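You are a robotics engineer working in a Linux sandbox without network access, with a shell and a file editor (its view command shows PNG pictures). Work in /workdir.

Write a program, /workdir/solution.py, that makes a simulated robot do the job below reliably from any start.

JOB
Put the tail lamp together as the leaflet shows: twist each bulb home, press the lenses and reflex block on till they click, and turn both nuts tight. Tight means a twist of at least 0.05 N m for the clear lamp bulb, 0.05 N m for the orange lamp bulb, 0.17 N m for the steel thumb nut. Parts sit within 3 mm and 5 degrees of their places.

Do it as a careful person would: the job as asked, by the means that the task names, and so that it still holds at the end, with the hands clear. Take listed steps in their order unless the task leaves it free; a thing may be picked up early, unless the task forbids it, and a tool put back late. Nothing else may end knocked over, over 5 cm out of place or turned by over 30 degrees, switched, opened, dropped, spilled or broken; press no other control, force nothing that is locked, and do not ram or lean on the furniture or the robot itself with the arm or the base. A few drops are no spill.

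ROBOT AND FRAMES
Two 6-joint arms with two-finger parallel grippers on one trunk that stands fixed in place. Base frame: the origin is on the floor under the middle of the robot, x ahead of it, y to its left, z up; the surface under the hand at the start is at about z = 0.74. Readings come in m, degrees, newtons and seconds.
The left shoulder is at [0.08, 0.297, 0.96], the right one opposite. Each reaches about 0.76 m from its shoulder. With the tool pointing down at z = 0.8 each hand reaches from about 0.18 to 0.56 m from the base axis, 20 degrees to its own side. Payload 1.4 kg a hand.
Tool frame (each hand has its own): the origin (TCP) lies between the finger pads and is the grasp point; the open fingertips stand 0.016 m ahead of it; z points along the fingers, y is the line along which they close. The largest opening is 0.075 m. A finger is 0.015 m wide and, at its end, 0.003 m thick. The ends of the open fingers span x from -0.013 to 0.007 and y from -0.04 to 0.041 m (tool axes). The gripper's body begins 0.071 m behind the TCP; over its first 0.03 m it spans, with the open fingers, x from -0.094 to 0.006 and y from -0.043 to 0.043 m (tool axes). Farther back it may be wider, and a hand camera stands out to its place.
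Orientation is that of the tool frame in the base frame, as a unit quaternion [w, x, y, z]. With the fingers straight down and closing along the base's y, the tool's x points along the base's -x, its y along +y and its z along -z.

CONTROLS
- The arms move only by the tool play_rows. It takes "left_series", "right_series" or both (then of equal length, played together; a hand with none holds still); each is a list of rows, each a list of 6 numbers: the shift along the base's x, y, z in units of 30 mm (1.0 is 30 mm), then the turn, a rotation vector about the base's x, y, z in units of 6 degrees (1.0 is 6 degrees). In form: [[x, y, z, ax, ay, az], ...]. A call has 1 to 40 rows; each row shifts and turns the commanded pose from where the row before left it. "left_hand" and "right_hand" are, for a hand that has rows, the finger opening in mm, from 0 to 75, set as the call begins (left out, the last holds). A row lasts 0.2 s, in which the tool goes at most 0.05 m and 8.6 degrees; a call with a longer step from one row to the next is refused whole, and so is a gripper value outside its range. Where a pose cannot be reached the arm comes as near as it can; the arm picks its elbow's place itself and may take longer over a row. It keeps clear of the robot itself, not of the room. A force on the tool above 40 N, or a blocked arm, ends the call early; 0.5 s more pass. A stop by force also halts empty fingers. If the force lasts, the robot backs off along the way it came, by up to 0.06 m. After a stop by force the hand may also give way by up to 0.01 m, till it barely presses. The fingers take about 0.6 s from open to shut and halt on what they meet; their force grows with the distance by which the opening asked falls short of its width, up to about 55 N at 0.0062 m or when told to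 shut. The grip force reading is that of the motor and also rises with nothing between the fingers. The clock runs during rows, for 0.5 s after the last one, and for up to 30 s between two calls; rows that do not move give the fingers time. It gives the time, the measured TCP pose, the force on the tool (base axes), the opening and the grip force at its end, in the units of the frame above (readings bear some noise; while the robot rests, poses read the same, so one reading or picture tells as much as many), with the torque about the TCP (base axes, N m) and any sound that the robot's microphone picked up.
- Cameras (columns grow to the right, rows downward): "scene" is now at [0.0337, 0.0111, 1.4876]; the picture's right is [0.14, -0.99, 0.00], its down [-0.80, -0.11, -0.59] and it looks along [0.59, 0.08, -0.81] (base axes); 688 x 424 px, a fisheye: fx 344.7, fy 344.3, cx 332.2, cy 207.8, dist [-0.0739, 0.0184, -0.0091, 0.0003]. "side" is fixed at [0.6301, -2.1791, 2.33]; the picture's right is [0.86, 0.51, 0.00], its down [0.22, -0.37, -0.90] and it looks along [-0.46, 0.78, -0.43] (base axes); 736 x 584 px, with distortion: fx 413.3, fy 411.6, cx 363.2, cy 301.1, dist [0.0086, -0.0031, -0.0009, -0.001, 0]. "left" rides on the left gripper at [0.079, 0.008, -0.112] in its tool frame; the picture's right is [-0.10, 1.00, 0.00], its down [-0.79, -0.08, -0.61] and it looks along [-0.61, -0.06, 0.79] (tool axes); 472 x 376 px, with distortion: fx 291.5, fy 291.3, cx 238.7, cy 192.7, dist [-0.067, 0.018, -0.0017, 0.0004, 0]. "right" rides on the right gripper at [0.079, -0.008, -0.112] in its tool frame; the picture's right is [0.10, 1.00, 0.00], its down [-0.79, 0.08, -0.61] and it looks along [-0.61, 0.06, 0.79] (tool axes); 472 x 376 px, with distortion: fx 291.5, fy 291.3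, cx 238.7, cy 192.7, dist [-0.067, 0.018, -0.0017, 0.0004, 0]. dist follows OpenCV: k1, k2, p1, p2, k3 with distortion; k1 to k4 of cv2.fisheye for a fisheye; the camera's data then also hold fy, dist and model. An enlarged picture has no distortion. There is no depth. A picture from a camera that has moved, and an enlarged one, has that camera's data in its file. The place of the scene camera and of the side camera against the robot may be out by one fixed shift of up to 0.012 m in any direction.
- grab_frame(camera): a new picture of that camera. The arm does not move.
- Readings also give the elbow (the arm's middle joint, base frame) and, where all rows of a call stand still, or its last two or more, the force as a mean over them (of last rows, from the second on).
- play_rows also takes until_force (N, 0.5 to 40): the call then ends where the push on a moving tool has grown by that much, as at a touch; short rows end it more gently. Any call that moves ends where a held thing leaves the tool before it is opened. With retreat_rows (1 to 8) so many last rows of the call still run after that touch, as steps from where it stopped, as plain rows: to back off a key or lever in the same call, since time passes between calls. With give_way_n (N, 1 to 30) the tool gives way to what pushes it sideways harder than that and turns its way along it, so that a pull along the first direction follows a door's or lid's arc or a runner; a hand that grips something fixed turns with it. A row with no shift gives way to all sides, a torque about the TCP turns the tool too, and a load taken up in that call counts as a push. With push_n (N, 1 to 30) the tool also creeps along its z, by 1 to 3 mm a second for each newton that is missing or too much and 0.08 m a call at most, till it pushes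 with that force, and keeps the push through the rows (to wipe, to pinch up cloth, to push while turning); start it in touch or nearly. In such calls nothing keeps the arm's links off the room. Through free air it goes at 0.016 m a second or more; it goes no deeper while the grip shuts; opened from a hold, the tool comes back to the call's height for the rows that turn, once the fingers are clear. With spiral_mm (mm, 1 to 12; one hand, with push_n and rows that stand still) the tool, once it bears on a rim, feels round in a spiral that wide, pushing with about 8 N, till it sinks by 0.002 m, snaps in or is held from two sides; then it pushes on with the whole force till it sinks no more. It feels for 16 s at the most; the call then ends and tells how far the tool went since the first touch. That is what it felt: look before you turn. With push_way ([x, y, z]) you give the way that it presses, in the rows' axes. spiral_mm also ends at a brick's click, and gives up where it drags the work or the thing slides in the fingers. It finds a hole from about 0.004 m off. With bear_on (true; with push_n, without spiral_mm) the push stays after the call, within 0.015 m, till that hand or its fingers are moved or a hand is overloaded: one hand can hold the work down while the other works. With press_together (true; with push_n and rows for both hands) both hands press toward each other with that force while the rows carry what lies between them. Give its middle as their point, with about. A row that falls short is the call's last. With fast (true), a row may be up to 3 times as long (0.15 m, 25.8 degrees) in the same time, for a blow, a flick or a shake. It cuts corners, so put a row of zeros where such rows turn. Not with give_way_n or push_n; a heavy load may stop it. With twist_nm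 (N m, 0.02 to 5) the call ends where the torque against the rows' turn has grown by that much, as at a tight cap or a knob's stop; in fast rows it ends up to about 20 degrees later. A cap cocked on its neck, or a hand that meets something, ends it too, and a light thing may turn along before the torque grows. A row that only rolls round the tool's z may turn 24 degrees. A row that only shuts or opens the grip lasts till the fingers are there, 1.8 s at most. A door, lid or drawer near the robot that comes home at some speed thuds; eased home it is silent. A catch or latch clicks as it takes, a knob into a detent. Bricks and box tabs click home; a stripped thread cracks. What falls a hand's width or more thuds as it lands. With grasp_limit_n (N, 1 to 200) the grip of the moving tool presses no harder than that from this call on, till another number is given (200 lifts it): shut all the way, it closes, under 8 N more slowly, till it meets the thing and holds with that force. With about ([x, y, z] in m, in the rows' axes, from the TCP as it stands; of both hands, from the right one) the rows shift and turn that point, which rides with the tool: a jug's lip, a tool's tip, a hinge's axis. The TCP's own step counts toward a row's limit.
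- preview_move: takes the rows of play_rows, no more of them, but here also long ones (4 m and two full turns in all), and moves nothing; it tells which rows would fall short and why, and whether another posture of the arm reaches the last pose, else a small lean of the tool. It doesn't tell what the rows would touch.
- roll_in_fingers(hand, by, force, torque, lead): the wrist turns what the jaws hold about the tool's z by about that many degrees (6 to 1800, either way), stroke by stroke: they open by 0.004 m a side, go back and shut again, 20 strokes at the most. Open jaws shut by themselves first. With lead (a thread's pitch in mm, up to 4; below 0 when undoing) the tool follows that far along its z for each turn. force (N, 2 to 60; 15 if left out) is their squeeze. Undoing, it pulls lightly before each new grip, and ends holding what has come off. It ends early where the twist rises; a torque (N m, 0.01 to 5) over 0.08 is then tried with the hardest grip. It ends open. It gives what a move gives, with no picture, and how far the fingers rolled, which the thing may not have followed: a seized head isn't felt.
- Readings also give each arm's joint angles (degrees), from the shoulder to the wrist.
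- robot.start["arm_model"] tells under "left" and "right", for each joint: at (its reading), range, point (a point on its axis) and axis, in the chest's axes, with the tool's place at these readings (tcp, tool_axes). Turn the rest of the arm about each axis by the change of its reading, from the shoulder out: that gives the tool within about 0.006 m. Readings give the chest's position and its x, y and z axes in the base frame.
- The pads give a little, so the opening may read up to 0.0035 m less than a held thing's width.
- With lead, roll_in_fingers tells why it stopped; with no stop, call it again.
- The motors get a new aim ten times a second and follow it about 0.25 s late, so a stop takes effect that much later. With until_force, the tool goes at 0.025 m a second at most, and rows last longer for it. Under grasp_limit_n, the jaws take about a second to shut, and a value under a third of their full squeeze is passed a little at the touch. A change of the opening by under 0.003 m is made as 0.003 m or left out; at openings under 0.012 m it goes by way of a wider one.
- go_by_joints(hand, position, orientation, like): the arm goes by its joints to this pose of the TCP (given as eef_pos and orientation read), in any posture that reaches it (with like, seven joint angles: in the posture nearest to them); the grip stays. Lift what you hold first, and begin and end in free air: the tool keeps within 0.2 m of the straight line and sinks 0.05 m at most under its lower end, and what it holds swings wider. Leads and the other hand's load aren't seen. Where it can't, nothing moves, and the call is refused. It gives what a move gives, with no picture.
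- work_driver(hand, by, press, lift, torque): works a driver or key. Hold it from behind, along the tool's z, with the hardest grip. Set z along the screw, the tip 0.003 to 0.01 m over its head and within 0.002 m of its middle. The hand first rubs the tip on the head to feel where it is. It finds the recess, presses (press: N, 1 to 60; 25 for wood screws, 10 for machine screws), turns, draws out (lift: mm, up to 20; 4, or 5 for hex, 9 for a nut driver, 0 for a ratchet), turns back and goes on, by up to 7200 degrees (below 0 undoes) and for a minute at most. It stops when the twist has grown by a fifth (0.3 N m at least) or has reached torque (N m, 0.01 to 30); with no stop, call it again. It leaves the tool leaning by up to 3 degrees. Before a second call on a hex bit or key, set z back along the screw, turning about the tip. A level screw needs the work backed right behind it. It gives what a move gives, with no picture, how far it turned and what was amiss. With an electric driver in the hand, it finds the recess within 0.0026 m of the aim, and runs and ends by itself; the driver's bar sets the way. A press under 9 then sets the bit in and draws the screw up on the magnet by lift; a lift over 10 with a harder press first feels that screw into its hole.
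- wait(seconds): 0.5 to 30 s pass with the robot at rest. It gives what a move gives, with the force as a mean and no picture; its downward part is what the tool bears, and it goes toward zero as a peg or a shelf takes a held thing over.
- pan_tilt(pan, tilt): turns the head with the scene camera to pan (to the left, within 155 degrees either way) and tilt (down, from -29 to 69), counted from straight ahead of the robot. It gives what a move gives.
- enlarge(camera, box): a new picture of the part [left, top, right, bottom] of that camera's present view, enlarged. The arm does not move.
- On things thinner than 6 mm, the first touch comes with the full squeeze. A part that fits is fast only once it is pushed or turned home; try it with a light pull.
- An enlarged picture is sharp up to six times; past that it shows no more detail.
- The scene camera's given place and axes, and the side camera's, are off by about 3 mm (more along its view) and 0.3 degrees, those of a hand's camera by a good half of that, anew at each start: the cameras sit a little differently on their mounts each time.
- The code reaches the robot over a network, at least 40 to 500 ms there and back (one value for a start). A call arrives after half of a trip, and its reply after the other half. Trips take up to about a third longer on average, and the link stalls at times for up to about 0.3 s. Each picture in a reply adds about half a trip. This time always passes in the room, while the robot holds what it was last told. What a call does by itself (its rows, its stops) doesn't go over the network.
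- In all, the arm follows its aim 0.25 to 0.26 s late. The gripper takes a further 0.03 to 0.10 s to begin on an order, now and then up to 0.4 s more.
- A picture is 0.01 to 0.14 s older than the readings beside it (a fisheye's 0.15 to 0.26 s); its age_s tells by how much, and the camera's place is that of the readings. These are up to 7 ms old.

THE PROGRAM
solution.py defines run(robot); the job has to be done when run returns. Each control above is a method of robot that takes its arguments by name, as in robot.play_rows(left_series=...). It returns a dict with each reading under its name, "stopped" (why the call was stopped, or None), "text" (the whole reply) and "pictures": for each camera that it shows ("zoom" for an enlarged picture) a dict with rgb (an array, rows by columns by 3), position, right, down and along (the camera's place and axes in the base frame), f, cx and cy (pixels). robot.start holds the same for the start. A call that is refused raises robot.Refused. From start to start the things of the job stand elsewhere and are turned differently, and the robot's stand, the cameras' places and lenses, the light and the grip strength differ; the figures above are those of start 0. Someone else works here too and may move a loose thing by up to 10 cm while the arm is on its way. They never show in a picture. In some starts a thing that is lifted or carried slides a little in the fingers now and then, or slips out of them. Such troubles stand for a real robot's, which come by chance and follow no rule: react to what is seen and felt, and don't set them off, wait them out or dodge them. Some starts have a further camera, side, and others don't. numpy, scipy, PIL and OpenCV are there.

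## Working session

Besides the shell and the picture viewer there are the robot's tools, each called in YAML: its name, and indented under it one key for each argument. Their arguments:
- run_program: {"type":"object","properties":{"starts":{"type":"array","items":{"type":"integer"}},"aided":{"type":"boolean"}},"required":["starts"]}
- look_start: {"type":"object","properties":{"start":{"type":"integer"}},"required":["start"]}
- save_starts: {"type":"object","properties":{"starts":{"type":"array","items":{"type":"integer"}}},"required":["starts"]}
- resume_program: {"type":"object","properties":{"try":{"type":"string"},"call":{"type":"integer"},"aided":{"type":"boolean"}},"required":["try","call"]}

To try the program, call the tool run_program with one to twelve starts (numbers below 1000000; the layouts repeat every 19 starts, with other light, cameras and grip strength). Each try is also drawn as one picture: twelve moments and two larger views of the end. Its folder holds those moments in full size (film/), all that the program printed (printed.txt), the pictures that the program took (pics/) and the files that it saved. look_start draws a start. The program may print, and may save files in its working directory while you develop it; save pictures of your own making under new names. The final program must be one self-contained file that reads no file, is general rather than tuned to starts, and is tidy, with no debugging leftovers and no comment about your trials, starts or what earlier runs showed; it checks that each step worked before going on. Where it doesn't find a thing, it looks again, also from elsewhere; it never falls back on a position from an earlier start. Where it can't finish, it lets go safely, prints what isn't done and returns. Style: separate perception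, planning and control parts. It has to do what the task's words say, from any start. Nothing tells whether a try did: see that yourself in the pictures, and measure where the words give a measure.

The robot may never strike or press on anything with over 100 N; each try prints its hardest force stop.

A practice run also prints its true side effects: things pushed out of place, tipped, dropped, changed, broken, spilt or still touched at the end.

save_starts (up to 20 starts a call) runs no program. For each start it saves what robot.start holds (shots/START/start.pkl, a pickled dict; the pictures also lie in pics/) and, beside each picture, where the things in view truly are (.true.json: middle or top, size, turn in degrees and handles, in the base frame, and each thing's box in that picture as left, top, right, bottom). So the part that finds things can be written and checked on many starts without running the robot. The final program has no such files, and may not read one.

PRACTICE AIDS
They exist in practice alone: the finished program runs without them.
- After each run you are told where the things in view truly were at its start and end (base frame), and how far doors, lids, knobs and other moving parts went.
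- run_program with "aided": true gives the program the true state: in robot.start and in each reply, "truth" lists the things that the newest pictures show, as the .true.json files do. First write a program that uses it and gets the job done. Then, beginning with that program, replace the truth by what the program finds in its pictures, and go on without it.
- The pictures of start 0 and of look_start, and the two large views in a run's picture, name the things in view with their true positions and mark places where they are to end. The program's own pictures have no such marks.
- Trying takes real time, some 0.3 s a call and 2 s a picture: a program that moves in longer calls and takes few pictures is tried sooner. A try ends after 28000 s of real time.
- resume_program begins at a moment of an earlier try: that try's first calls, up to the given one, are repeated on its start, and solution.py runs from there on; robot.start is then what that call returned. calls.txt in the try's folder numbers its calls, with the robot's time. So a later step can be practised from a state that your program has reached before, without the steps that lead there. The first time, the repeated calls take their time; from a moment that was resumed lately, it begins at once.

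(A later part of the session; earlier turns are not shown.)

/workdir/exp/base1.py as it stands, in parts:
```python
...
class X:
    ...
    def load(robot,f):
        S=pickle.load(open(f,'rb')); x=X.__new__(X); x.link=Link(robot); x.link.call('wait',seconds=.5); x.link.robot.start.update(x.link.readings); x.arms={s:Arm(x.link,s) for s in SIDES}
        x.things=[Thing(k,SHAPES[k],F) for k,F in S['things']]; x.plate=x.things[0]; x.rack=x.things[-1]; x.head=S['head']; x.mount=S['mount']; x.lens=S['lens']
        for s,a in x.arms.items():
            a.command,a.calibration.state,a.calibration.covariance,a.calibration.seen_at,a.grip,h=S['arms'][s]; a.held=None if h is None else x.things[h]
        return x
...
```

run_program:
  starts: [277,278,279,280,281,282,283,284,285,286,287,288]

```text
start 277: the program ran to its end; ended at 1705 s after 1130 calls; force stops 0; side effects: none; picture: runs/051_start277/film.png
truly, at the start (base frame, m): lamp back plate middle [0.445, -0.256, 0.758], turned -89.0 degrees; lamp reflector middle [0.456, 0.119, 0.751], turned -81.0 degrees; lamp reflector middle [0.272, 0.04, 0.751], turned 76.0 degrees; lamp reflector middle [0.475, 0.013, 0.751], turned 90.0 degrees; lamp reflector middle [0.562, 0.048, 0.751], turned 171.0 degrees; lamp rim middle [0.558, -0.282, 0.746], turned -86.0 degrees; clear lamp bulb middle [0.383, -0.023, 0.751], turned -99.0 degrees; orange lamp bulb middle [0.342, -0.393, 0.751], turned -170.0 degrees; clear lamp bulb middle [0.544, -0.056, 0.751], turned -14.0 degrees; clear lamp bulb middle [0.291, -0.142, 0.751], turned -161.0 degrees; red lens middle [0.346, -0.465, 0.769], turned 5.0 degrees; orange lens middle [0.677, -0.422, 0.769], turned 105.0 degrees; clear lens middle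 [0.366, -0.613, 0.769], turned 38.0 degrees; red lens middle [0.265, -0.359, 0.769], turned 6.0 degrees; red reflex block middle [0.526, -0.579, 0.753], turned -31.0 degrees; steel thumb nut middle [0.353, 0.169, 0.748], turned -12.0 degrees
truly, at the end (base frame, m): lamp back plate middle [0.439, -0.251, 0.758], turned -91.0 degrees; lamp reflector middle [0.438, -0.331, 0.769], turned 178.0 degrees; lamp reflector middle [0.439, -0.267, 0.769], turned 15.0 degrees; lamp reflector middle [0.44, -0.203, 0.769], turned 78.0 degrees; lamp reflector middle [0.441, -0.139, 0.769], turned 150.0 degrees; lamp rim middle [0.44, -0.251, 0.758], turned -91.0 degrees; red lens middle [0.442, -0.139, 0.781], turned 89.0 degrees; orange lens middle [0.44, -0.203, 0.781], turned 179.0 degrees; clear lens middle [0.439, -0.267, 0.781], turned 89.0 degrees; red lens middle [0.438, -0.331, 0.781], turned -92.0 degrees; red reflex block middle [0.437, -0.378, 0.765], turned 89.0 degrees; steel thumb nut middle [0.443, -0.083, 0.772], turned -93.0 degrees; steel thumb nut middle [0.436, -0.419, 0.772], turned 166.0 degrees
Mishap: the block does not show where it should be.
The tail lamp is put together.

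start 278: the program ran to its end; ended at 1812 s after 1233 calls; force stops 0; side effects: none; picture: runs/051_start278/film.png
truly, at the start (base frame, m): lamp back plate middle [0.55, -0.005, 0.758], turned -91.0 degrees; lamp reflector middle [0.381, 0.228, 0.751], turned 30.0 degrees; lamp reflector middle [0.371, 0.139, 0.751], turned 147.0 degrees; lamp reflector middle [0.474, 0.335, 0.751], turned -138.0 degrees; lamp reflector middle [0.7, 0.269, 0.751], turned 46.0 degrees; lamp rim middle [0.659, -0.01, 0.746], turned -88.0 degrees; clear lamp bulb middle [0.389, -0.179, 0.751], turned -168.0 degrees; orange lamp bulb middle [0.441, -0.068, 0.751], turned -67.0 degrees; clear lamp bulb middle [0.395, 0.309, 0.751], turned 127.0 degrees; clear lamp bulb middle [0.361, 0.398, 0.751], turned -163.0 degrees; red lens middle [0.573, -0.432, 0.769], turned -85.0 degrees; orange lens middle [0.418, -0.365, 0.769], turned -120.0 degrees; clear lens middle [0.623, -0.336, 0.769], turned -139.0 degrees; red lens middle [0.515, -0.279, 0.769], turned -93.0 degrees; red reflex block middle [0.528, -0.349, 0.753], turned -83.0 degrees; steel thumb nut middle [0.517, 0.222, 0.748], turned -53.0 degrees
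truly, at the end (base frame, m): lamp back plate middle [0.543, 0.0, 0.758], turned -94.0 degrees; lamp reflector middle [0.541, -0.016, 0.769], turned -5.0 degrees; lamp reflector middle [0.55, 0.111, 0.769], turned 154.0 degrees; lamp reflector middle [0.546, 0.048, 0.769], turned 179.0 degrees; lamp reflector middle [0.537, -0.08, 0.769], turned -17.0 degrees; lamp rim middle [0.543, 0.0, 0.758], turned -94.0 degrees; orange lamp bulb middle [0.546, 0.048, 0.782], turned -65.0 degrees; clear lamp bulb middle [0.55, 0.112, 0.782], turned 25.0 degrees; clear lamp bulb middle [0.542, -0.016, 0.782], turned 52.0 degrees; red lens middle [0.55, 0.112, 0.781], turned -94.0 degrees; orange lens middle [0.546, 0.048, 0.781], turned 176.0 degrees; clear lens middle [0.542, -0.016, 0.781], turned 176.0 degrees; red lens middle [0.537, -0.08, 0.781], turned -4.0 degrees; red reflex block middle [0.534, -0.127, 0.765], turned 86.0 degrees; steel thumb nut middle [0.531, -0.167, 0.772], turned -124.0 degrees; steel thumb nut middle [0.554, 0.168, 0.772], turned -40.0 degrees
The tail lamp is put together.

start 279: the program ran to its end; ended at 1783 s after 1230 calls; force stops 0; side effects: none; picture: runs/051_start279/film.png
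truly, at the start (base frame, m): lamp back plate middle [0.475, -0.249, 0.758], turned -95.0 degrees; lamp reflector middle [0.332, -0.087, 0.751], turned 95.0 degrees; lamp reflector middle [0.502, 0.115, 0.751], turned 164.0 degrees; lamp reflector middle [0.657, 0.173, 0.751], turned 51.0 degrees; lamp reflector middle [0.545, 0.221, 0.751], turned -128.0 degrees; lamp rim middle [0.602, -0.264, 0.746], turned -86.0 degrees; clear lamp bulb middle [0.328, 0.051, 0.751], turned -164.0 degrees; orange lamp bulb middle [0.325, -0.247, 0.751], turned 114.0 degrees; clear lamp bulb middle [0.691, 0.058, 0.751], turned 117.0 degrees; clear lamp bulb middle [0.435, 0.01, 0.751], turned 119.0 degrees; red lens middle [0.565, -0.545, 0.769], turned 139.0 degrees; orange lens middle [0.342, -0.344, 0.769], turned 177.0 degrees; clear lens middle [0.379, -0.635, 0.769], turned -170.0 degrees; red lens middle [0.352, -0.506, 0.769], turned 40.0 degrees; red reflex block middle [0.456, -0.556, 0.753], turned -123.0 degrees; steel thumb nut middle [0.378, 0.117, 0.748], turned -75.0 degrees
truly, at the end (base frame, m): lamp back plate middle [0.471, -0.244, 0.758], turned -100.0 degrees; lamp reflector middle [0.479, -0.197, 0.769], turned 125.0 degrees; lamp reflector middle [0.468, -0.26, 0.769], turned 20.0 degrees; lamp rim middle [0.471, -0.244, 0.758], turned -100.0 degrees; clear lamp bulb middle [0.458, -0.323, 0.782], turned -140.0 degrees; red lens middle [0.458, -0.323, 0.781], turned -100.0 degrees; orange lens middle [0.479, -0.197, 0.781], turned 170.0 degrees; clear lens middle [0.468, -0.26, 0.781], turned -10.0 degrees; red lens middle [0.489, -0.134, 0.781], turned 170.0 degrees; red reflex block middle [0.45, -0.37, 0.765], turned 80.0 degrees; steel thumb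 nut middle [0.443, -0.41, 0.772], turned -160.0 degrees; steel thumb nut middle [0.499, -0.079, 0.772], turned 137.0 degrees
Mishap: the reflector does not show where it should be.
The tail lamp is put together.

start 280: the program ran to its end; ended at 1698 s after 1174 calls; force stops 0; side effects: none; picture: runs/051_start280/film.png
truly, at the start (base frame, m): lamp back plate middle [0.535, -0.1, 0.758], turned -90.0 degrees; lamp reflector middle [0.572, 0.282, 0.751], turned -117.0 degrees; lamp reflector middle [0.653, 0.154, 0.751], turned -167.0 degrees; lamp reflector middle [0.48, 0.165, 0.751], turned 12.0 degrees; lamp reflector middle [0.41, 0.326, 0.751], turned -94.0 degrees; lamp rim middle [0.646, -0.106, 0.746], turned -88.0 degrees; clear lamp bulb middle [0.471, 0.254, 0.751], turned 122.0 degrees; orange lamp bulb middle [0.58, -0.375, 0.751], turned -91.0 degrees; clear lamp bulb middle [0.407, -0.182, 0.751], turned -97.0 degrees; clear lamp bulb middle [0.472, -0.037, 0.751], turned -42.0 degrees; red lens middle [0.489, -0.433, 0.769], turned -174.0 degrees; orange lens middle [0.434, -0.314, 0.769], turned 52.0 degrees; clear lens middle [0.388, -0.412, 0.769], turned -140.0 degrees; red lens middle [0.458, -0.582, 0.769], turned -4.0 degrees; red reflex block middle [0.685, -0.375, 0.753], turned 146.0 degrees; steel thumb nut middle [0.411, 0.087, 0.748], turned 172.0 degrees
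truly, at the end (base frame, m): lamp back plate middle [0.533, -0.099, 0.758], turned -92.0 degrees; lamp reflector middle [0.533, -0.116, 0.769], turned -168.0 degrees; lamp reflector middle [0.531, -0.179, 0.769], turned 151.0 degrees; lamp reflector middle [0.536, 0.012, 0.769], turned -1.0 degrees; lamp reflector middle [0.534, -0.052, 0.769], turned -165.0 degrees; lamp rim middle [0.533, -0.099, 0.758], turned -91.0 degrees; clear lamp bulb middle [0.536, 0.013, 0.782], turned 78.0 degrees; orange lamp bulb middle [0.534, -0.051, 0.782], turned 146.0 degrees; clear lamp bulb middle [0.53, -0.179, 0.782], turned -129.0 degrees; clear lamp bulb middle [0.532, -0.115, 0.782], turned 32.0 degrees; red lens middle [0.53, -0.179, 0.781], turned -92.0 degrees; orange lens middle [0.534, -0.051, 0.781], turned 178.0 degrees; clear lens middle [0.532, -0.115, 0.781], turned -91.0 degrees; red lens middle [0.536, 0.013, 0.781], turned 88.0 degrees; red reflex block middle [0.529, -0.226, 0.765], turned -92.0 degrees; steel thumb nut middle [0.537, 0.069, 0.772], turned 16.0 degrees
The tail lamp is put together.

start 281: the program ran to its end; ended at 1729 s after 1120 calls; force stops 0; side effects: none; picture: runs/051_start281/film.png
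truly, at the start (base frame, m): lamp back plate middle [0.448, -0.239, 0.758], turned -94.0 degrees; lamp reflector middle [0.365, 0.068, 0.751], turned -1.0 degrees; lamp reflector middle [0.294, 0.182, 0.751], turned -74.0 degrees; lamp reflector middle [0.493, 0.145, 0.751], turned 9.0 degrees; lamp reflector middle [0.49, 0.05, 0.751], turned 146.0 degrees; lamp rim middle [0.561, -0.312, 0.746], turned -88.0 degrees; clear lamp bulb middle [0.361, -0.329, 0.751], turned 47.0 degrees; orange lamp bulb middle [0.302, -0.076, 0.751], turned 139.0 degrees; clear lamp bulb middle [0.272, -0.149, 0.751], turned 79.0 degrees; clear lamp bulb middle [0.363, 0.134, 0.751], turned 173.0 degrees; red lens middle [0.35, -0.651, 0.769], turned -91.0 degrees; orange lens middle [0.273, -0.354, 0.769], turned 125.0 degrees; clear lens middle [0.436, -0.532, 0.769], turned -63.0 degrees; red lens middle [0.574, -0.561, 0.769], turned -165.0 degrees; red reflex block middle [0.289, -0.246, 0.753], turned -32.0 degrees; steel thumb nut middle [0.579, -0.046, 0.748], turned 34.0 degrees
truly, at the end (base frame, m): lamp back plate middle [0.445, -0.236, 0.758], turned -97.0 degrees; lamp reflector middle [0.435, -0.316, 0.769], turned -57.0 degrees; lamp reflector middle [0.45, -0.189, 0.769], turned -130.0 degrees; lamp reflector middle [0.458, -0.125, 0.769], turned -18.0 degrees; lamp reflector middle [0.443, -0.252, 0.769], turned 111.0 degrees; lamp rim middle [0.445, -0.236, 0.758], turned -97.0 degrees; orange lamp bulb middle [0.451, -0.189, 0.782], turned 52.0 degrees; clear lamp bulb middle [0.435, -0.316, 0.782], turned -158.0 degrees; clear lamp bulb middle [0.459, -0.125, 0.782], turned 40.0 degrees; red lens middle [0.459, -0.125, 0.781], turned 83.0 degrees;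 orange lens middle [0.451, -0.189, 0.781], turned 173.0 degrees; clear lens middle [0.443, -0.252, 0.781], turned 83.0 degrees; red lens middle [0.435, -0.316, 0.781], turned -97.0 degrees; red reflex block middle [0.429, -0.362, 0.765], turned -97.0 degrees; steel thumb nut middle [0.424, -0.403, 0.772], turned -10.0 degrees; steel thumb nut middle [0.465, -0.07, 0.772], turned -70.0 degrees
Mishap: the reflector does not show where it should be.
The tail lamp is put together.

start 282: the program ran to its end; ended at 2334 s after 1357 calls; force stops 0; side effects: none; picture: runs/051_start282/film.png
truly, at the start (base frame, m): lamp back plate middle [0.591, -0.016, 0.758], turned -93.0 degrees; lamp reflector middle [0.478, 0.126, 0.751], turned 71.0 degrees; lamp reflector middle [0.42, 0.264, 0.751], turned -104.0 degrees; lamp reflector middle [0.504, 0.382, 0.751], turned -44.0 degrees; lamp reflector middle [0.541, 0.229, 0.751], turned 17.0 degrees; lamp rim middle [0.729, -0.002, 0.746], turned -80.0 degrees; clear lamp bulb middle [0.451, 0.039, 0.751], turned 133.0 degrees; orange lamp bulb middle [0.399, 0.143, 0.751], turned 155.0 degrees; clear lamp bulb middle [0.48, -0.056, 0.768], turned -80.0 degrees; clear lamp bulb middle [0.413, -0.232, 0.751], turned 172.0 degrees; red lens middle [0.563, -0.44, 0.769], turned 148.0 degrees; orange lens middle [0.49, -0.129, 0.769], turned -104.0 degrees; clear lens middle [0.743, -0.308, 0.769], turned 95.0 degrees; red lens middle [0.511, -0.254, 0.769], turned -8.0 degrees; red reflex block middle [0.457, -0.422, 0.753], turned -39.0 degrees; steel thumb nut middle [0.628, 0.283, 0.748], turned -149.0 degrees
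truly, at the end (base frame, m): lamp back plate middle [0.549, 0.008, 0.758], turned -92.0 degrees; lamp reflector middle [0.547, -0.072, 0.769], turned 40.0 degrees; lamp reflector middle [0.552, 0.12, 0.769], turned -121.0 degrees; lamp reflector middle [0.55, 0.056, 0.769], turned -93.0 degrees; lamp reflector middle [0.549, -0.009, 0.769], turned -19.0 degrees; lamp rim middle [0.549, 0.008, 0.758], turned -91.0 degrees; clear lamp bulb middle [0.549, -0.008, 0.782], turned 86.0 degrees; orange lamp bulb middle [0.551, 0.056, 0.782], turned 66.0 degrees; clear lamp bulb middle [0.547, -0.072, 0.782], turned -152.0 degrees; clear lamp bulb middle [0.553, 0.12, 0.782], turned 83.0 degrees; red lens middle [0.553, 0.12, 0.781], turned 178.0 degrees; orange lens middle [0.551, 0.056, 0.781], turned -92.0 degrees; clear lens middle [0.549, -0.008, 0.781], turned 178.0 degrees; red lens middle [0.547, -0.072, 0.781], turned -1.0 degrees; red reflex block middle [0.546, -0.119, 0.765], turned 89.0 degrees; steel thumb nut middle [0.545, -0.16, 0.772], turned 89.0 degrees
The tail lamp is put together.

start 283: the program ran to its end; ended at 1882 s after 1239 calls; force stops 0; side effects: none; picture: runs/051_start283/film.png
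truly, at the start (base frame, m): lamp back plate middle [0.538, -0.031, 0.758], turned -92.0 degrees; lamp reflector middle [0.421, 0.346, 0.751], turned -172.0 degrees; lamp reflector middle [0.447, 0.233, 0.751], turned 65.0 degrees; lamp reflector middle [0.581, 0.364, 0.751], turned 15.0 degrees; lamp reflector middle [0.604, 0.213, 0.751], turned -96.0 degrees; lamp rim middle [0.656, -0.049, 0.746], turned -88.0 degrees; clear lamp bulb middle [0.427, -0.207, 0.751], turned -164.0 degrees; orange lamp bulb middle [0.498, -0.296, 0.751], turned -100.0 degrees; clear lamp bulb middle [0.366, 0.053, 0.751], turned 8.0 degrees; clear lamp bulb middle [0.437, 0.165, 0.751], turned 134.0 degrees; red lens middle [0.687, -0.4, 0.769], turned -60.0 degrees; orange lens middle [0.402, -0.313, 0.769], turned 131.0 degrees; clear lens middle [0.467, -0.458, 0.769], turned -83.0 degrees; red lens middle [0.59, -0.28, 0.769], turned -2.0 degrees; red reflex block middle [0.381, -0.119, 0.753], turned -166.0 degrees; steel thumb nut middle [0.378, 0.184, 0.748], turned 159.0 degrees
truly, at the end (base frame, m): lamp back plate middle [0.531, -0.024, 0.758], turned -96.0 degrees; lamp reflector middle [0.536, 0.023, 0.769], turned 132.0 degrees; lamp reflector middle [0.543, 0.087, 0.769], turned 47.0 degrees; lamp reflector middle [0.529, -0.04, 0.769], turned -41.0 degrees; lamp reflector middle [0.523, -0.104, 0.769], turned -141.0 degrees; lamp rim middle [0.532, -0.024, 0.758], turned -96.0 degrees; clear lamp bulb middle [0.53, -0.04, 0.782], turned 152.0 degrees; clear lamp bulb middle [0.543, 0.087, 0.782], turned 16.0 degrees; clear lamp bulb middle [0.523, -0.104, 0.782], turned 73.0 degrees; red lens middle [0.543, 0.087, 0.781], turned -6.0 degrees; orange lens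 middle [0.536, 0.023, 0.781], turned 174.0 degrees; clear lens middle [0.53, -0.04, 0.781], turned -96.0 degrees; red lens middle [0.523, -0.104, 0.781], turned 84.0 degrees; red reflex block middle [0.518, -0.151, 0.765], turned -96.0 degrees; steel thumb nut middle [0.549, 0.143, 0.772], turned -125.0 degrees; steel thumb nut middle [0.513, -0.191, 0.772], turned 6.0 degrees
Mishap: the fingers do not get to the nut.
The tail lamp is put together.

start 284: the program ran to its end; ended at 1797 s after 1190 calls; force stops 0; side effects: none; picture: runs/051_start284/film.png
truly, at the start (base frame, m): lamp back plate middle [0.464, -0.064, 0.758], turned -87.0 degrees; lamp reflector middle [0.33, 0.133, 0.751], turned -11.0 degrees; lamp reflector middle [0.334, 0.271, 0.751], turned 128.0 degrees; lamp reflector middle [0.486, 0.407, 0.751], turned 43.0 degrees; lamp reflector middle [0.685, 0.329, 0.751], turned 26.0 degrees; lamp rim middle [0.578, -0.037, 0.746], turned -93.0 degrees; clear lamp bulb middle [0.379, 0.184, 0.751], turned -123.0 degrees; orange lamp bulb middle [0.317, 0.064, 0.751], turned -175.0 degrees; clear lamp bulb middle [0.485, 0.216, 0.751], turned -106.0 degrees; clear lamp bulb middle [0.618, 0.262, 0.751], turned 50.0 degrees; red lens middle [0.582, -0.301, 0.769], turned -17.0 degrees; orange lens middle [0.402, -0.338, 0.769], turned 26.0 degrees; clear lens middle [0.513, -0.505, 0.769], turned -179.0 degrees; red lens middle [0.579, -0.407, 0.769], turned -64.0 degrees; red reflex block middle [0.358, -0.192, 0.753], turned 65.0 degrees; steel thumb nut middle [0.628, 0.191, 0.748], turned 153.0 degrees
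truly, at the end (base frame, m): lamp back plate middle [0.459, -0.059, 0.758], turned -92.0 degrees; lamp reflector middle [0.46, -0.012, 0.769], turned 96.0 degrees; lamp reflector middle [0.458, -0.075, 0.769], turned -28.0 degrees; lamp rim middle [0.459, -0.059, 0.758], turned -92.0 degrees; clear lamp bulb middle [0.456, -0.139, 0.782], turned 106.0 degrees; red lens middle [0.456, -0.139, 0.781], turned 88.0 degrees; orange lens middle [0.46, -0.011, 0.781], turned 88.0 degrees; clear lens middle [0.458, -0.075, 0.781], turned 178.0 degrees; red lens middle [0.462, 0.053, 0.781], turned -2.0 degrees; red reflex block middle [0.455, -0.186, 0.765], turned 88.0 degrees; steel thumb nut middle [0.453, -0.227, 0.772], turned 74.0 degrees; steel thumb nut middle [0.464, 0.109, 0.772], turned -132.0 degrees
The tail lamp is put together.

start 285: the program ran to its end; ended at 1879 s after 1255 calls; force stops 0; side effects: none; picture: runs/051_start285/film.png
truly, at the start (base frame, m): lamp back plate middle [0.54, 0.065, 0.758], turned -90.0 degrees; lamp reflector middle [0.374, 0.387, 0.751], turned -94.0 degrees; lamp reflector middle [0.382, 0.281, 0.751], turned 2.0 degrees; lamp reflector middle [0.58, 0.351, 0.751], turned 130.0 degrees; lamp reflector middle [0.343, 0.119, 0.751], turned -39.0 degrees; lamp rim middle [0.659, 0.056, 0.746], turned -82.0 degrees; clear lamp bulb middle [0.438, -0.174, 0.751], turned -147.0 degrees; orange lamp bulb middle [0.38, 0.033, 0.751], turned -90.0 degrees; clear lamp bulb middle [0.69, 0.289, 0.751], turned 56.0 degrees; clear lamp bulb middle [0.452, 0.425, 0.751], turned 146.0 degrees; red lens middle [0.418, -0.258, 0.769], turned 64.0 degrees; orange lens middle [0.538, -0.288, 0.769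], turned 67.0 degrees; clear lens middle [0.522, -0.169, 0.769], turned 79.0 degrees; red lens middle [0.648, -0.198, 0.769], turned -168.0 degrees; red reflex block middle [0.389, -0.07, 0.753], turned -144.0 degrees; steel thumb nut middle [0.512, 0.292, 0.748], turned -28.0 degrees
truly, at the end (base frame, m): lamp back plate middle [0.536, 0.067, 0.758], turned -91.0 degrees; lamp reflector middle [0.536, 0.051, 0.769], turned -154.0 degrees; lamp reflector middle [0.537, 0.115, 0.769], turned -39.0 degrees; lamp reflector middle [0.538, 0.179, 0.769], turned -21.0 degrees; lamp rim middle [0.537, 0.067, 0.758], turned -91.0 degrees; orange lamp bulb middle [0.537, 0.115, 0.782], turned 6.0 degrees; clear lamp bulb middle [0.535, -0.013, 0.782], turned 159.0 degrees; clear lamp bulb middle [0.536, 0.051, 0.782], turned 157.0 degrees; red lens middle [0.539, 0.179, 0.781], turned 89.0 degrees; orange lens middle [0.537, 0.115, 0.781], turned 89.0 degrees; clear lens middle [0.536, 0.051, 0.781], turned 89.0 degrees; red lens middle [0.535, -0.013, 0.781], turned -91.0 degrees; red reflex block middle [0.534, -0.06, 0.765], turned -91.0 degrees; steel thumb nut middle [0.54, 0.235, 0.772], turned -47.0 degrees; steel thumb nut middle [0.533, -0.101, 0.772], turned 58.0 degrees
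The tail lamp is put together.

start 286: the program ran to its end; ended at 2311 s after 1173 calls; force stops 0; side effects: none; picture: runs/051_start286/film.png
truly, at the start (base frame, m): lamp back plate middle [0.532, -0.021, 0.758], turned -90.0 degrees; lamp reflector middle [0.373, 0.093, 0.751], turned -57.0 degrees; lamp reflector middle [0.419, 0.292, 0.751], turned 114.0 degrees; lamp reflector middle [0.672, 0.253, 0.751], turned 114.0 degrees; lamp reflector middle [0.687, 0.399, 0.751], turned 96.0 degrees; lamp rim middle [0.638, 0.011, 0.746], turned -93.0 degrees; clear lamp bulb middle [0.451, -0.212, 0.751], turned 155.0 degrees; orange lamp bulb middle [0.371, -0.205, 0.751], turned -162.0 degrees; clear lamp bulb middle [0.376, 0.198, 0.751], turned -174.0 degrees; clear lamp bulb middle [0.503, 0.285, 0.751], turned -98.0 degrees; red lens middle [0.604, -0.344, 0.769], turned -19.0 degrees; orange lens middle [0.456, -0.29, 0.769], turned -86.0 degrees; clear lens middle [0.446, -0.416, 0.769], turned 56.0 degrees; red lens middle [0.659, -0.254, 0.769], turned 102.0 degrees; red reflex block middle [0.402, -0.092, 0.753], turned 118.0 degrees; steel thumb nut middle [0.464, 0.231, 0.748], turned -175.0 degrees
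truly, at the end (base frame, m): lamp back plate middle [0.524, -0.015, 0.758], turned -95.0 degrees; lamp reflector middle [0.518, -0.095, 0.769], turned -91.0 degrees; lamp reflector middle [0.533, 0.096, 0.769], turned 88.0 degrees; lamp reflector middle [0.523, -0.031, 0.769], turned 72.0 degrees; lamp reflector middle [0.528, 0.033, 0.769], turned 21.0 degrees; lamp rim middle [0.524, -0.016, 0.758], turned -95.0 degrees; clear lamp bulb middle [0.523, -0.031, 0.782], turned 29.0 degrees; red lens middle [0.518, -0.095, 0.781], turned 85.0 degrees; orange lens middle [0.528, 0.033, 0.781], turned -5.0 degrees; clear lens middle [0.523, -0.031, 0.781], turned 85.0 degrees; red lens middle [0.534, 0.097, 0.781], turned -95.0 degrees; red reflex block middle [0.514, -0.142, 0.765], turned 85.0 degrees; steel thumb nut middle [0.511, -0.183, 0.772], turned -151.0 degrees; steel thumb nut middle [0.538, 0.152, 0.772], turned -150.0 degrees
The tail lamp is put together.

start 287: the program ran to its end; ended at 1739 s after 1185 calls; force stops 0; side effects: none; picture: runs/051_start287/film.png
truly, at the start (base frame, m): lamp back plate middle [0.545, -0.119, 0.758], turned -89.0 degrees; lamp reflector middle [0.657, 0.176, 0.751], turned 0.0 degrees; lamp reflector middle [0.389, 0.147, 0.751], turned 49.0 degrees; lamp reflector middle [0.58, 0.21, 0.751], turned 64.0 degrees; lamp reflector middle [0.44, 0.242, 0.751], turned 97.0 degrees; lamp rim middle [0.643, -0.134, 0.746], turned -90.0 degrees; clear lamp bulb middle [0.358, -0.284, 0.751], turned -131.0 degrees; orange lamp bulb middle [0.469, -0.085, 0.751], turned 128.0 degrees; clear lamp bulb middle [0.353, -0.066, 0.751], turned -142.0 degrees; clear lamp bulb middle [0.371,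 -0.15, 0.751], turned -65.0 degrees; red lens middle [0.504, -0.399, 0.769], turned -27.0 degrees; orange lens middle [0.445, -0.227, 0.769], turned -151.0 degrees; clear lens middle [0.41, -0.424, 0.769], turned 116.0 degrees; red lens middle [0.602, -0.416, 0.769], turned -174.0 degrees; red reflex block middle [0.438, -0.319, 0.753], turned 60.0 degrees; steel thumb nut middle [0.572, 0.322, 0.748], turned -30.0 degrees
truly, at the end (base frame, m): lamp back plate middle [0.526, -0.114, 0.758], turned -96.0 degrees; lamp reflector middle [0.524, -0.13, 0.769], turned -49.0 degrees; lamp reflector middle [0.518, -0.194, 0.769], turned 2.0 degrees; lamp reflector middle [0.538, -0.003, 0.769], turned 70.0 degrees; lamp rim middle [0.526, -0.114, 0.758], turned -96.0 degrees; red lens middle [0.518, -0.194, 0.781], turned 84.0 degrees; orange lens middle [0.531, -0.067, 0.781], turned -96.0 degrees; clear lens middle [0.525, -0.13, 0.781], turned 174.0 degrees; red lens middle [0.538, -0.003, 0.781], turned -96.0 degrees; red reflex block middle [0.513, -0.241, 0.765], turned 84.0 degrees; steel thumb nut middle [0.544, 0.053, 0.772], turned -122.0 degrees; steel thumb nut middle [0.509, -0.281, 0.772], turned 74.0 degrees
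The tail lamp is put together.

start 288: the program ran to its end; ended at 2191 s after 1300 calls; force stops 0; side effects: none; picture: runs/051_start288/film.png
truly, at the start (base frame, m): lamp back plate middle [0.589, -0.036, 0.758], turned -91.0 degrees; lamp reflector middle [0.498, 0.299, 0.751], turned 47.0 degrees; lamp reflector middle [0.497, 0.165, 0.751], turned -77.0 degrees; lamp reflector middle [0.648, 0.296, 0.751], turned -92.0 degrees; lamp reflector middle [0.43, 0.055, 0.751], turned -60.0 degrees; lamp rim middle [0.705, -0.023, 0.746], turned -88.0 degrees; clear lamp bulb middle [0.428, -0.274, 0.751], turned 161.0 degrees; orange lamp bulb middle [0.732, -0.259, 0.751], turned 72.0 degrees; clear lamp bulb middle [0.395, -0.132, 0.751], turned -164.0 degrees; clear lamp bulb middle [0.401, -0.05, 0.751], turned 157.0 degrees; red lens middle [0.549, -0.42, 0.769], turned -120.0 degrees; orange lens middle [0.546, -0.321, 0.769], turned -172.0 degrees; clear lens middle [0.431, -0.498, 0.769], turned 44.0 degrees; red lens middle [0.685, -0.35, 0.769], turned -59.0 degrees; red reflex block middle [0.487, -0.158, 0.753], turned -147.0 degrees; steel thumb nut middle [0.568, 0.366, 0.748], turned 123.0 degrees
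truly, at the end (base frame, m): lamp back plate middle [0.539, -0.044, 0.758], turned -95.0 degrees; lamp reflector middle [0.544, 0.004, 0.769], turned -101.0 degrees; lamp reflector middle [0.538, -0.06, 0.769], turned -146.0 degrees; lamp reflector middle [0.532, -0.124, 0.769], turned -65.0 degrees; lamp rim middle [0.539, -0.044, 0.758], turned -95.0 degrees; red lens middle [0.532, -0.123, 0.781], turned -5.0 degrees; orange lens middle [0.543, 0.004, 0.781], turned -95.0 degrees; clear lens middle [0.538, -0.06, 0.781], turned 85.0 degrees; red lens middle [0.549, 0.068, 0.781], turned -95.0 degrees; red reflex block middle [0.528, -0.17, 0.765], turned -95.0 degrees; steel thumb nut middle [0.554, 0.124, 0.772], turned 13.0 degrees; steel thumb nut middle [0.524, -0.211, 0.772], turned -49.0 degrees
Mishap: the block does not show where it should be.
The tail lamp is put together.
```

View /workdir/runs/051_start282/film.png

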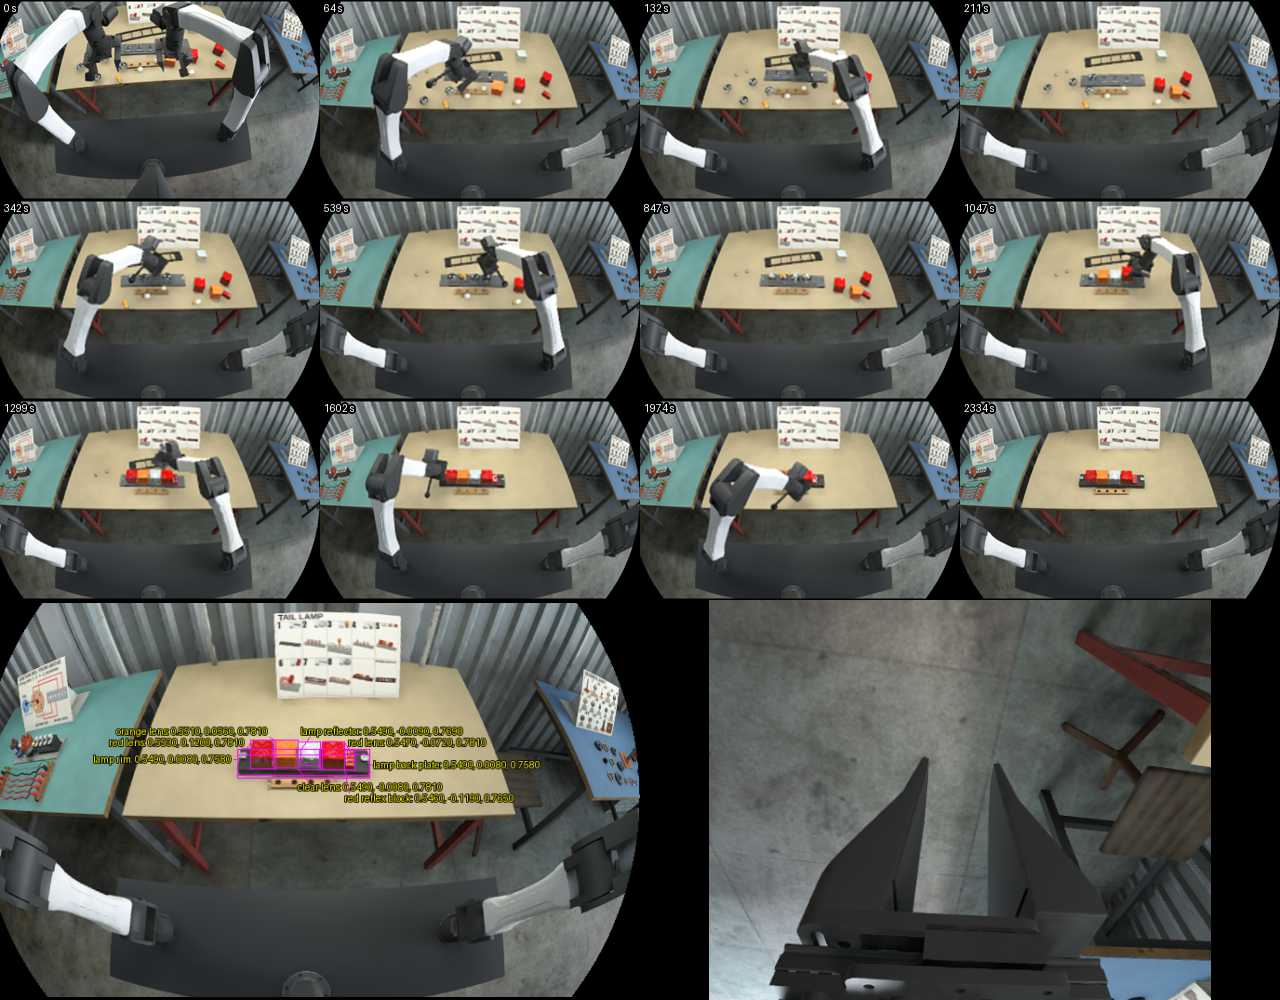

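```bash
cd /workdir && ls runs/051_start282 runs/051_start282/film && ls runs/051_start282/pics | tail -8 && ls runs/051_start282/pics | wc -l && tail -12 runs/051_start282/calls.txt | cut -c1-400
```

```text
runs/051_start282:
calls.txt
film
film.png
pics
printed.txt
solution.py

runs/051_start282/film:
00_0s.png
01_64s.png
02_132s.png
03_211s.png
04_342s.png
05_539s.png
06_847s.png
07_1047s.png
08_1299s.png
09_1602s.png
10_1974s.png
11_2334s.png
984_zoom.json
984_zoom.png
986_zoom.json
986_zoom.png
992_zoom.json
992_zoom.png
994_zoom.json
994_zoom.png
1044
1346 2311.3 s play_rows
1347 2312.7 s play_rows
1348 2314.2 s play_rows
1349 2315.5 s play_rows
1350 2318.2 s play_rows
1351 2319.7 s play_rows
1352 2321.1 s play_rows
1353 2322.5 s play_rows
1354 2323.7 s play_rows
1355 2325.3 s play_rows
1356 2325.6 s enlarge
1357 2333.6 s play_rows
```

```bash
cd /workdir && python - <<'P'
import re,json,cv2,numpy as np,os
d='runs/051_start282'
calls=[l.split() for l in open(d+'/calls.txt') if l[0].isdigit()]
en=[(int(c[0]),float(c[1])) for c in calls if c[3]=='enlarge' and float(c[1])>1450]
fs=sorted(os.listdir(d+'/pics'),key=lambda s:int(s.split('_')[0]))
print(fs[-6:])
for n,t in en:
    p=f'{d}/pics/{n:03d}_zoom.json'
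    if os.path.exists(p):
        j=json.load(open(p)); print(n,t,np.round(j.get('position'),2),end=' | ')
P
```

```text
['1397_zoom.json', '1397_zoom.png', '1403_zoom.png', '1403_zoom.json', '1422_zoom.json', '1422_zoom.png']
886 1463.0 [ 0.03 -0.    1.48] | 888 1464.7 [0.47 0.36 0.85] | 896 1479.2 [0.47 0.36 0.82] | 912 1507.0 [0.53 0.3  0.84] | 920 1521.1 [0.53 0.31 0.87] | 926 1533.7 [0.43 0.22 0.82] | 928 1535.3 [0.43 0.22 0.82] | 978 1618.7 [0.43 0.22 0.82] | 984 1631.2 [0.43 0.22 0.82] | 986 1633.0 [0.43 0.22 0.82] | 992 1645.5 [0.43 0.22 0.82] | 994 1647.2 [0.43 0.22 0.82] | 1002 1661.7 [0.43 0.22 0.82] | 1004 1663.4 [0.43 0.22 0.82] | 1010 1675.5 [0.43 0.23 0.82] | 1012 1677.3 [0.43 0.22 0.82] | 1018 1689.4 [0.43 0.23 0.82] | 1020 1691.1 [0.43 0.22 0.82] | 1078 1790.6 [0.43 0.23 0.82] | 1086 1804.7 [0.43 0.23 0.82] | 1088 1806.4 [0.43 0.22 0.82] | 1094 1818.2 [0.43 0.23 0.82] | 1096 1820.0 [0.43 0.23 0.82] | 1104 1833.8 [0.43 0.22 0.82] | 1106 1835.4 [0.43 0.22 0.82] | 1130 1870.2 [0.43 0.22 0.82] | 1159 1910.9 [0.43 0.22 0.82] | 1191 1960.4 [0.43 0.23 0.82] | 1193 1962.1 [0.43 0.22 0.82] | 1221 2014.6 [0.43 0.22 0.82] | 1223 2016.7 [0.43 0.23 0.82] | 1244 2053.3 [ 0.03 -0.    1.48] | 1246 2055.0 [0.5  0.3  0.87] | 1260 2092.3 [0.36 0.08 0.87] | 1272 2114.7 [ 0.34 -0.11  0.89] | 1282 2136.0 [ 0.43 -0.19  0.89] | 1288 2153.1 [ 0.43 -0.19  0.87] | 1326 2261.7 [ 0.56 -0.28  0.86] | 
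```

```bash
cd /workdir && python - <<'P'
import re,json,cv2,numpy as np,os,glob
d='runs/051_start282'
fs=sorted(glob.glob(d+'/pics/*_zoom.json'),key=lambda s:int(os.path.basename(s).split('_')[0]))
P=[(f,np.array(json.load(open(f))['position'])) for f in fs]
near=[i for i,(f,p) in enumerate(P) if abs(p[0]-0.43)<0.02 and abs(p[1]-0.222)<0.02 and int(os.path.basename(f).split('_')[0])>900]
low=[i for i in near if P[i][1][2]<0.83]
sel=[low[1],low[-1],near[-1],len(P)-1]
ims=[]
for i in sel:
    im=cv2.imread(P[i][0].replace('.json','.png')); im=cv2.resize(im,(640,510)); cv2.putText(im,os.path.basename(P[i][0]),(5,20),0,0.6,(0,255,255),2); ims.append(im); print(P[i])
cv2.imwrite('view/nut282.png',np.vstack([np.hstack(ims[:2]),np.hstack(ims[2:])]))
P
```

```text
('runs/051_start282/pics/928_zoom.json', array([0.4327, 0.2243, 0.8215]))
('runs/051_start282/pics/1223_zoom.json', array([0.4292, 0.2265, 0.8162]))
('runs/051_start282/pics/1223_zoom.json', array([0.4292, 0.2265, 0.8162]))
('runs/051_start282/pics/1422_zoom.json', array([ 0.4389, -0.1162,  0.897 ]))
```

View /workdir/view/nut282.png

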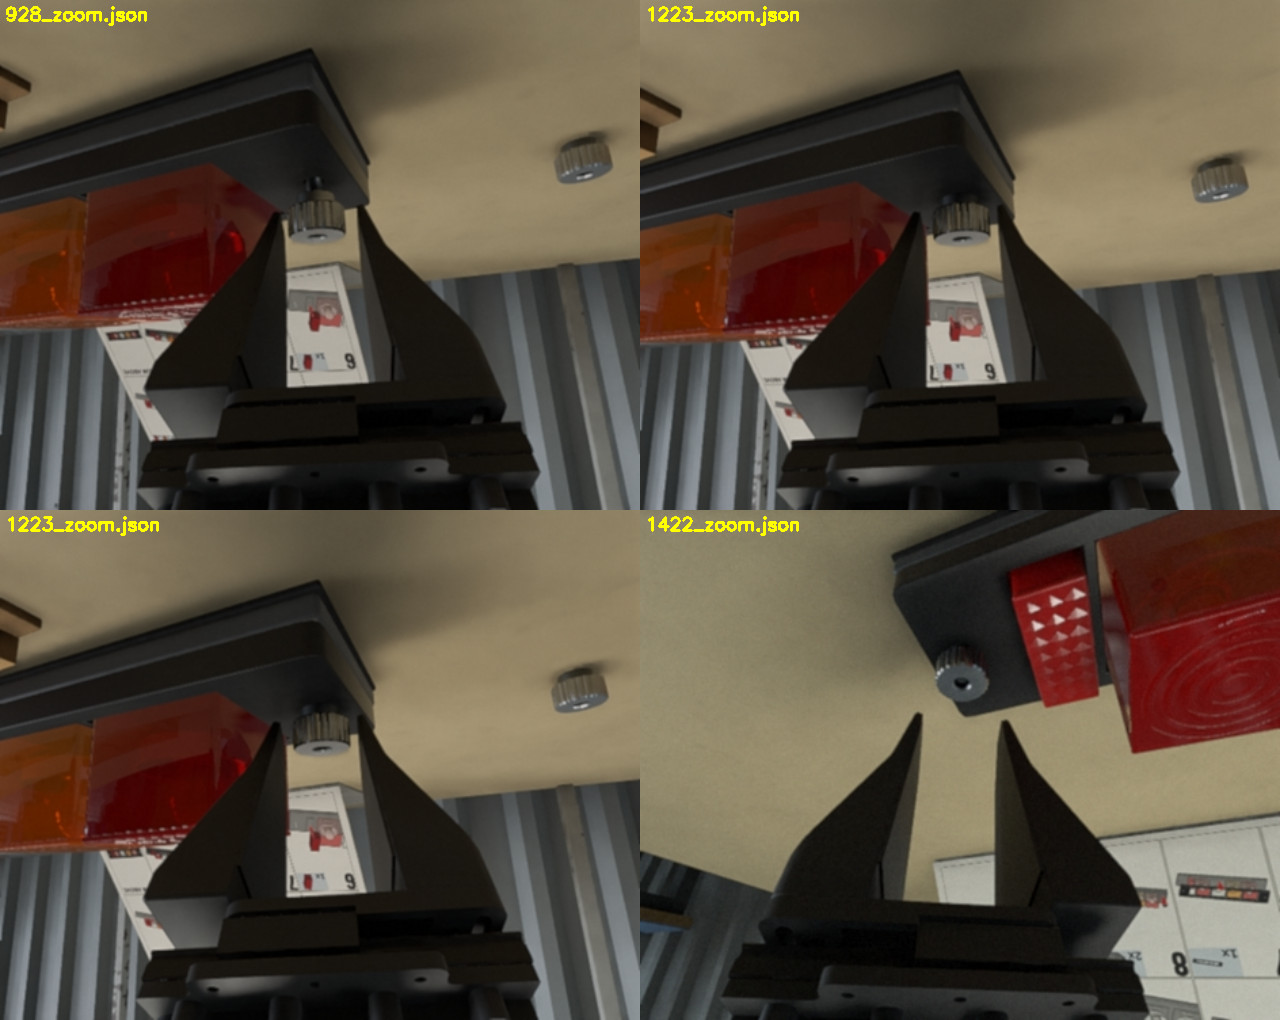

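```bash
cd /workdir && cmp solution.py runs/051_start282/solution.py && grep -n -i -E "#.*(trial|earlier|debug|todo|tried|start [0-9]|layout)|\"\"\".*(trial|earlier|debug|todo|layout)" solution.py; awk 'length>120' solution.py | wc -l; grep -n "^# [A-Z].*:\|^# The job" solution.py
```

```text
1460:        """For each seat of the later steps: the tool's poses on the plate that clear the earlier parts, with costs."""
0
13:# Geometry: poses are 4 x 4 matrices, lengths are in metres, angles in radians
161:# Shapes: edges for the cameras, convex solids for hiding and for collisions.
383:# Spots of the fingers in tool axes: where they hold a part, and where they press on one.
535:# Perception: pictures, and laying the shapes' edges onto them
753:# Perception: finding things on the table
761:# How each kind can lie, the usual way first: its tilt about its y axis, and the headings to try, in degrees.
999:# Planning: what is where, and what goes where
1217:# Planning: grasps, the way of a part to its seat, and the arm's paths
1225:# Where to leave a toppled nut on its way: a hand can turn it by 80 degrees, and it falls the rest.
1633:# Control: the arms
1883:# Control: looking
2122:# Control: what one hand does, guided by its camera
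2404:# The job
2408:# For parts that are twisted: the opening between strokes, the stroke wanted, and the most that they may need.
```

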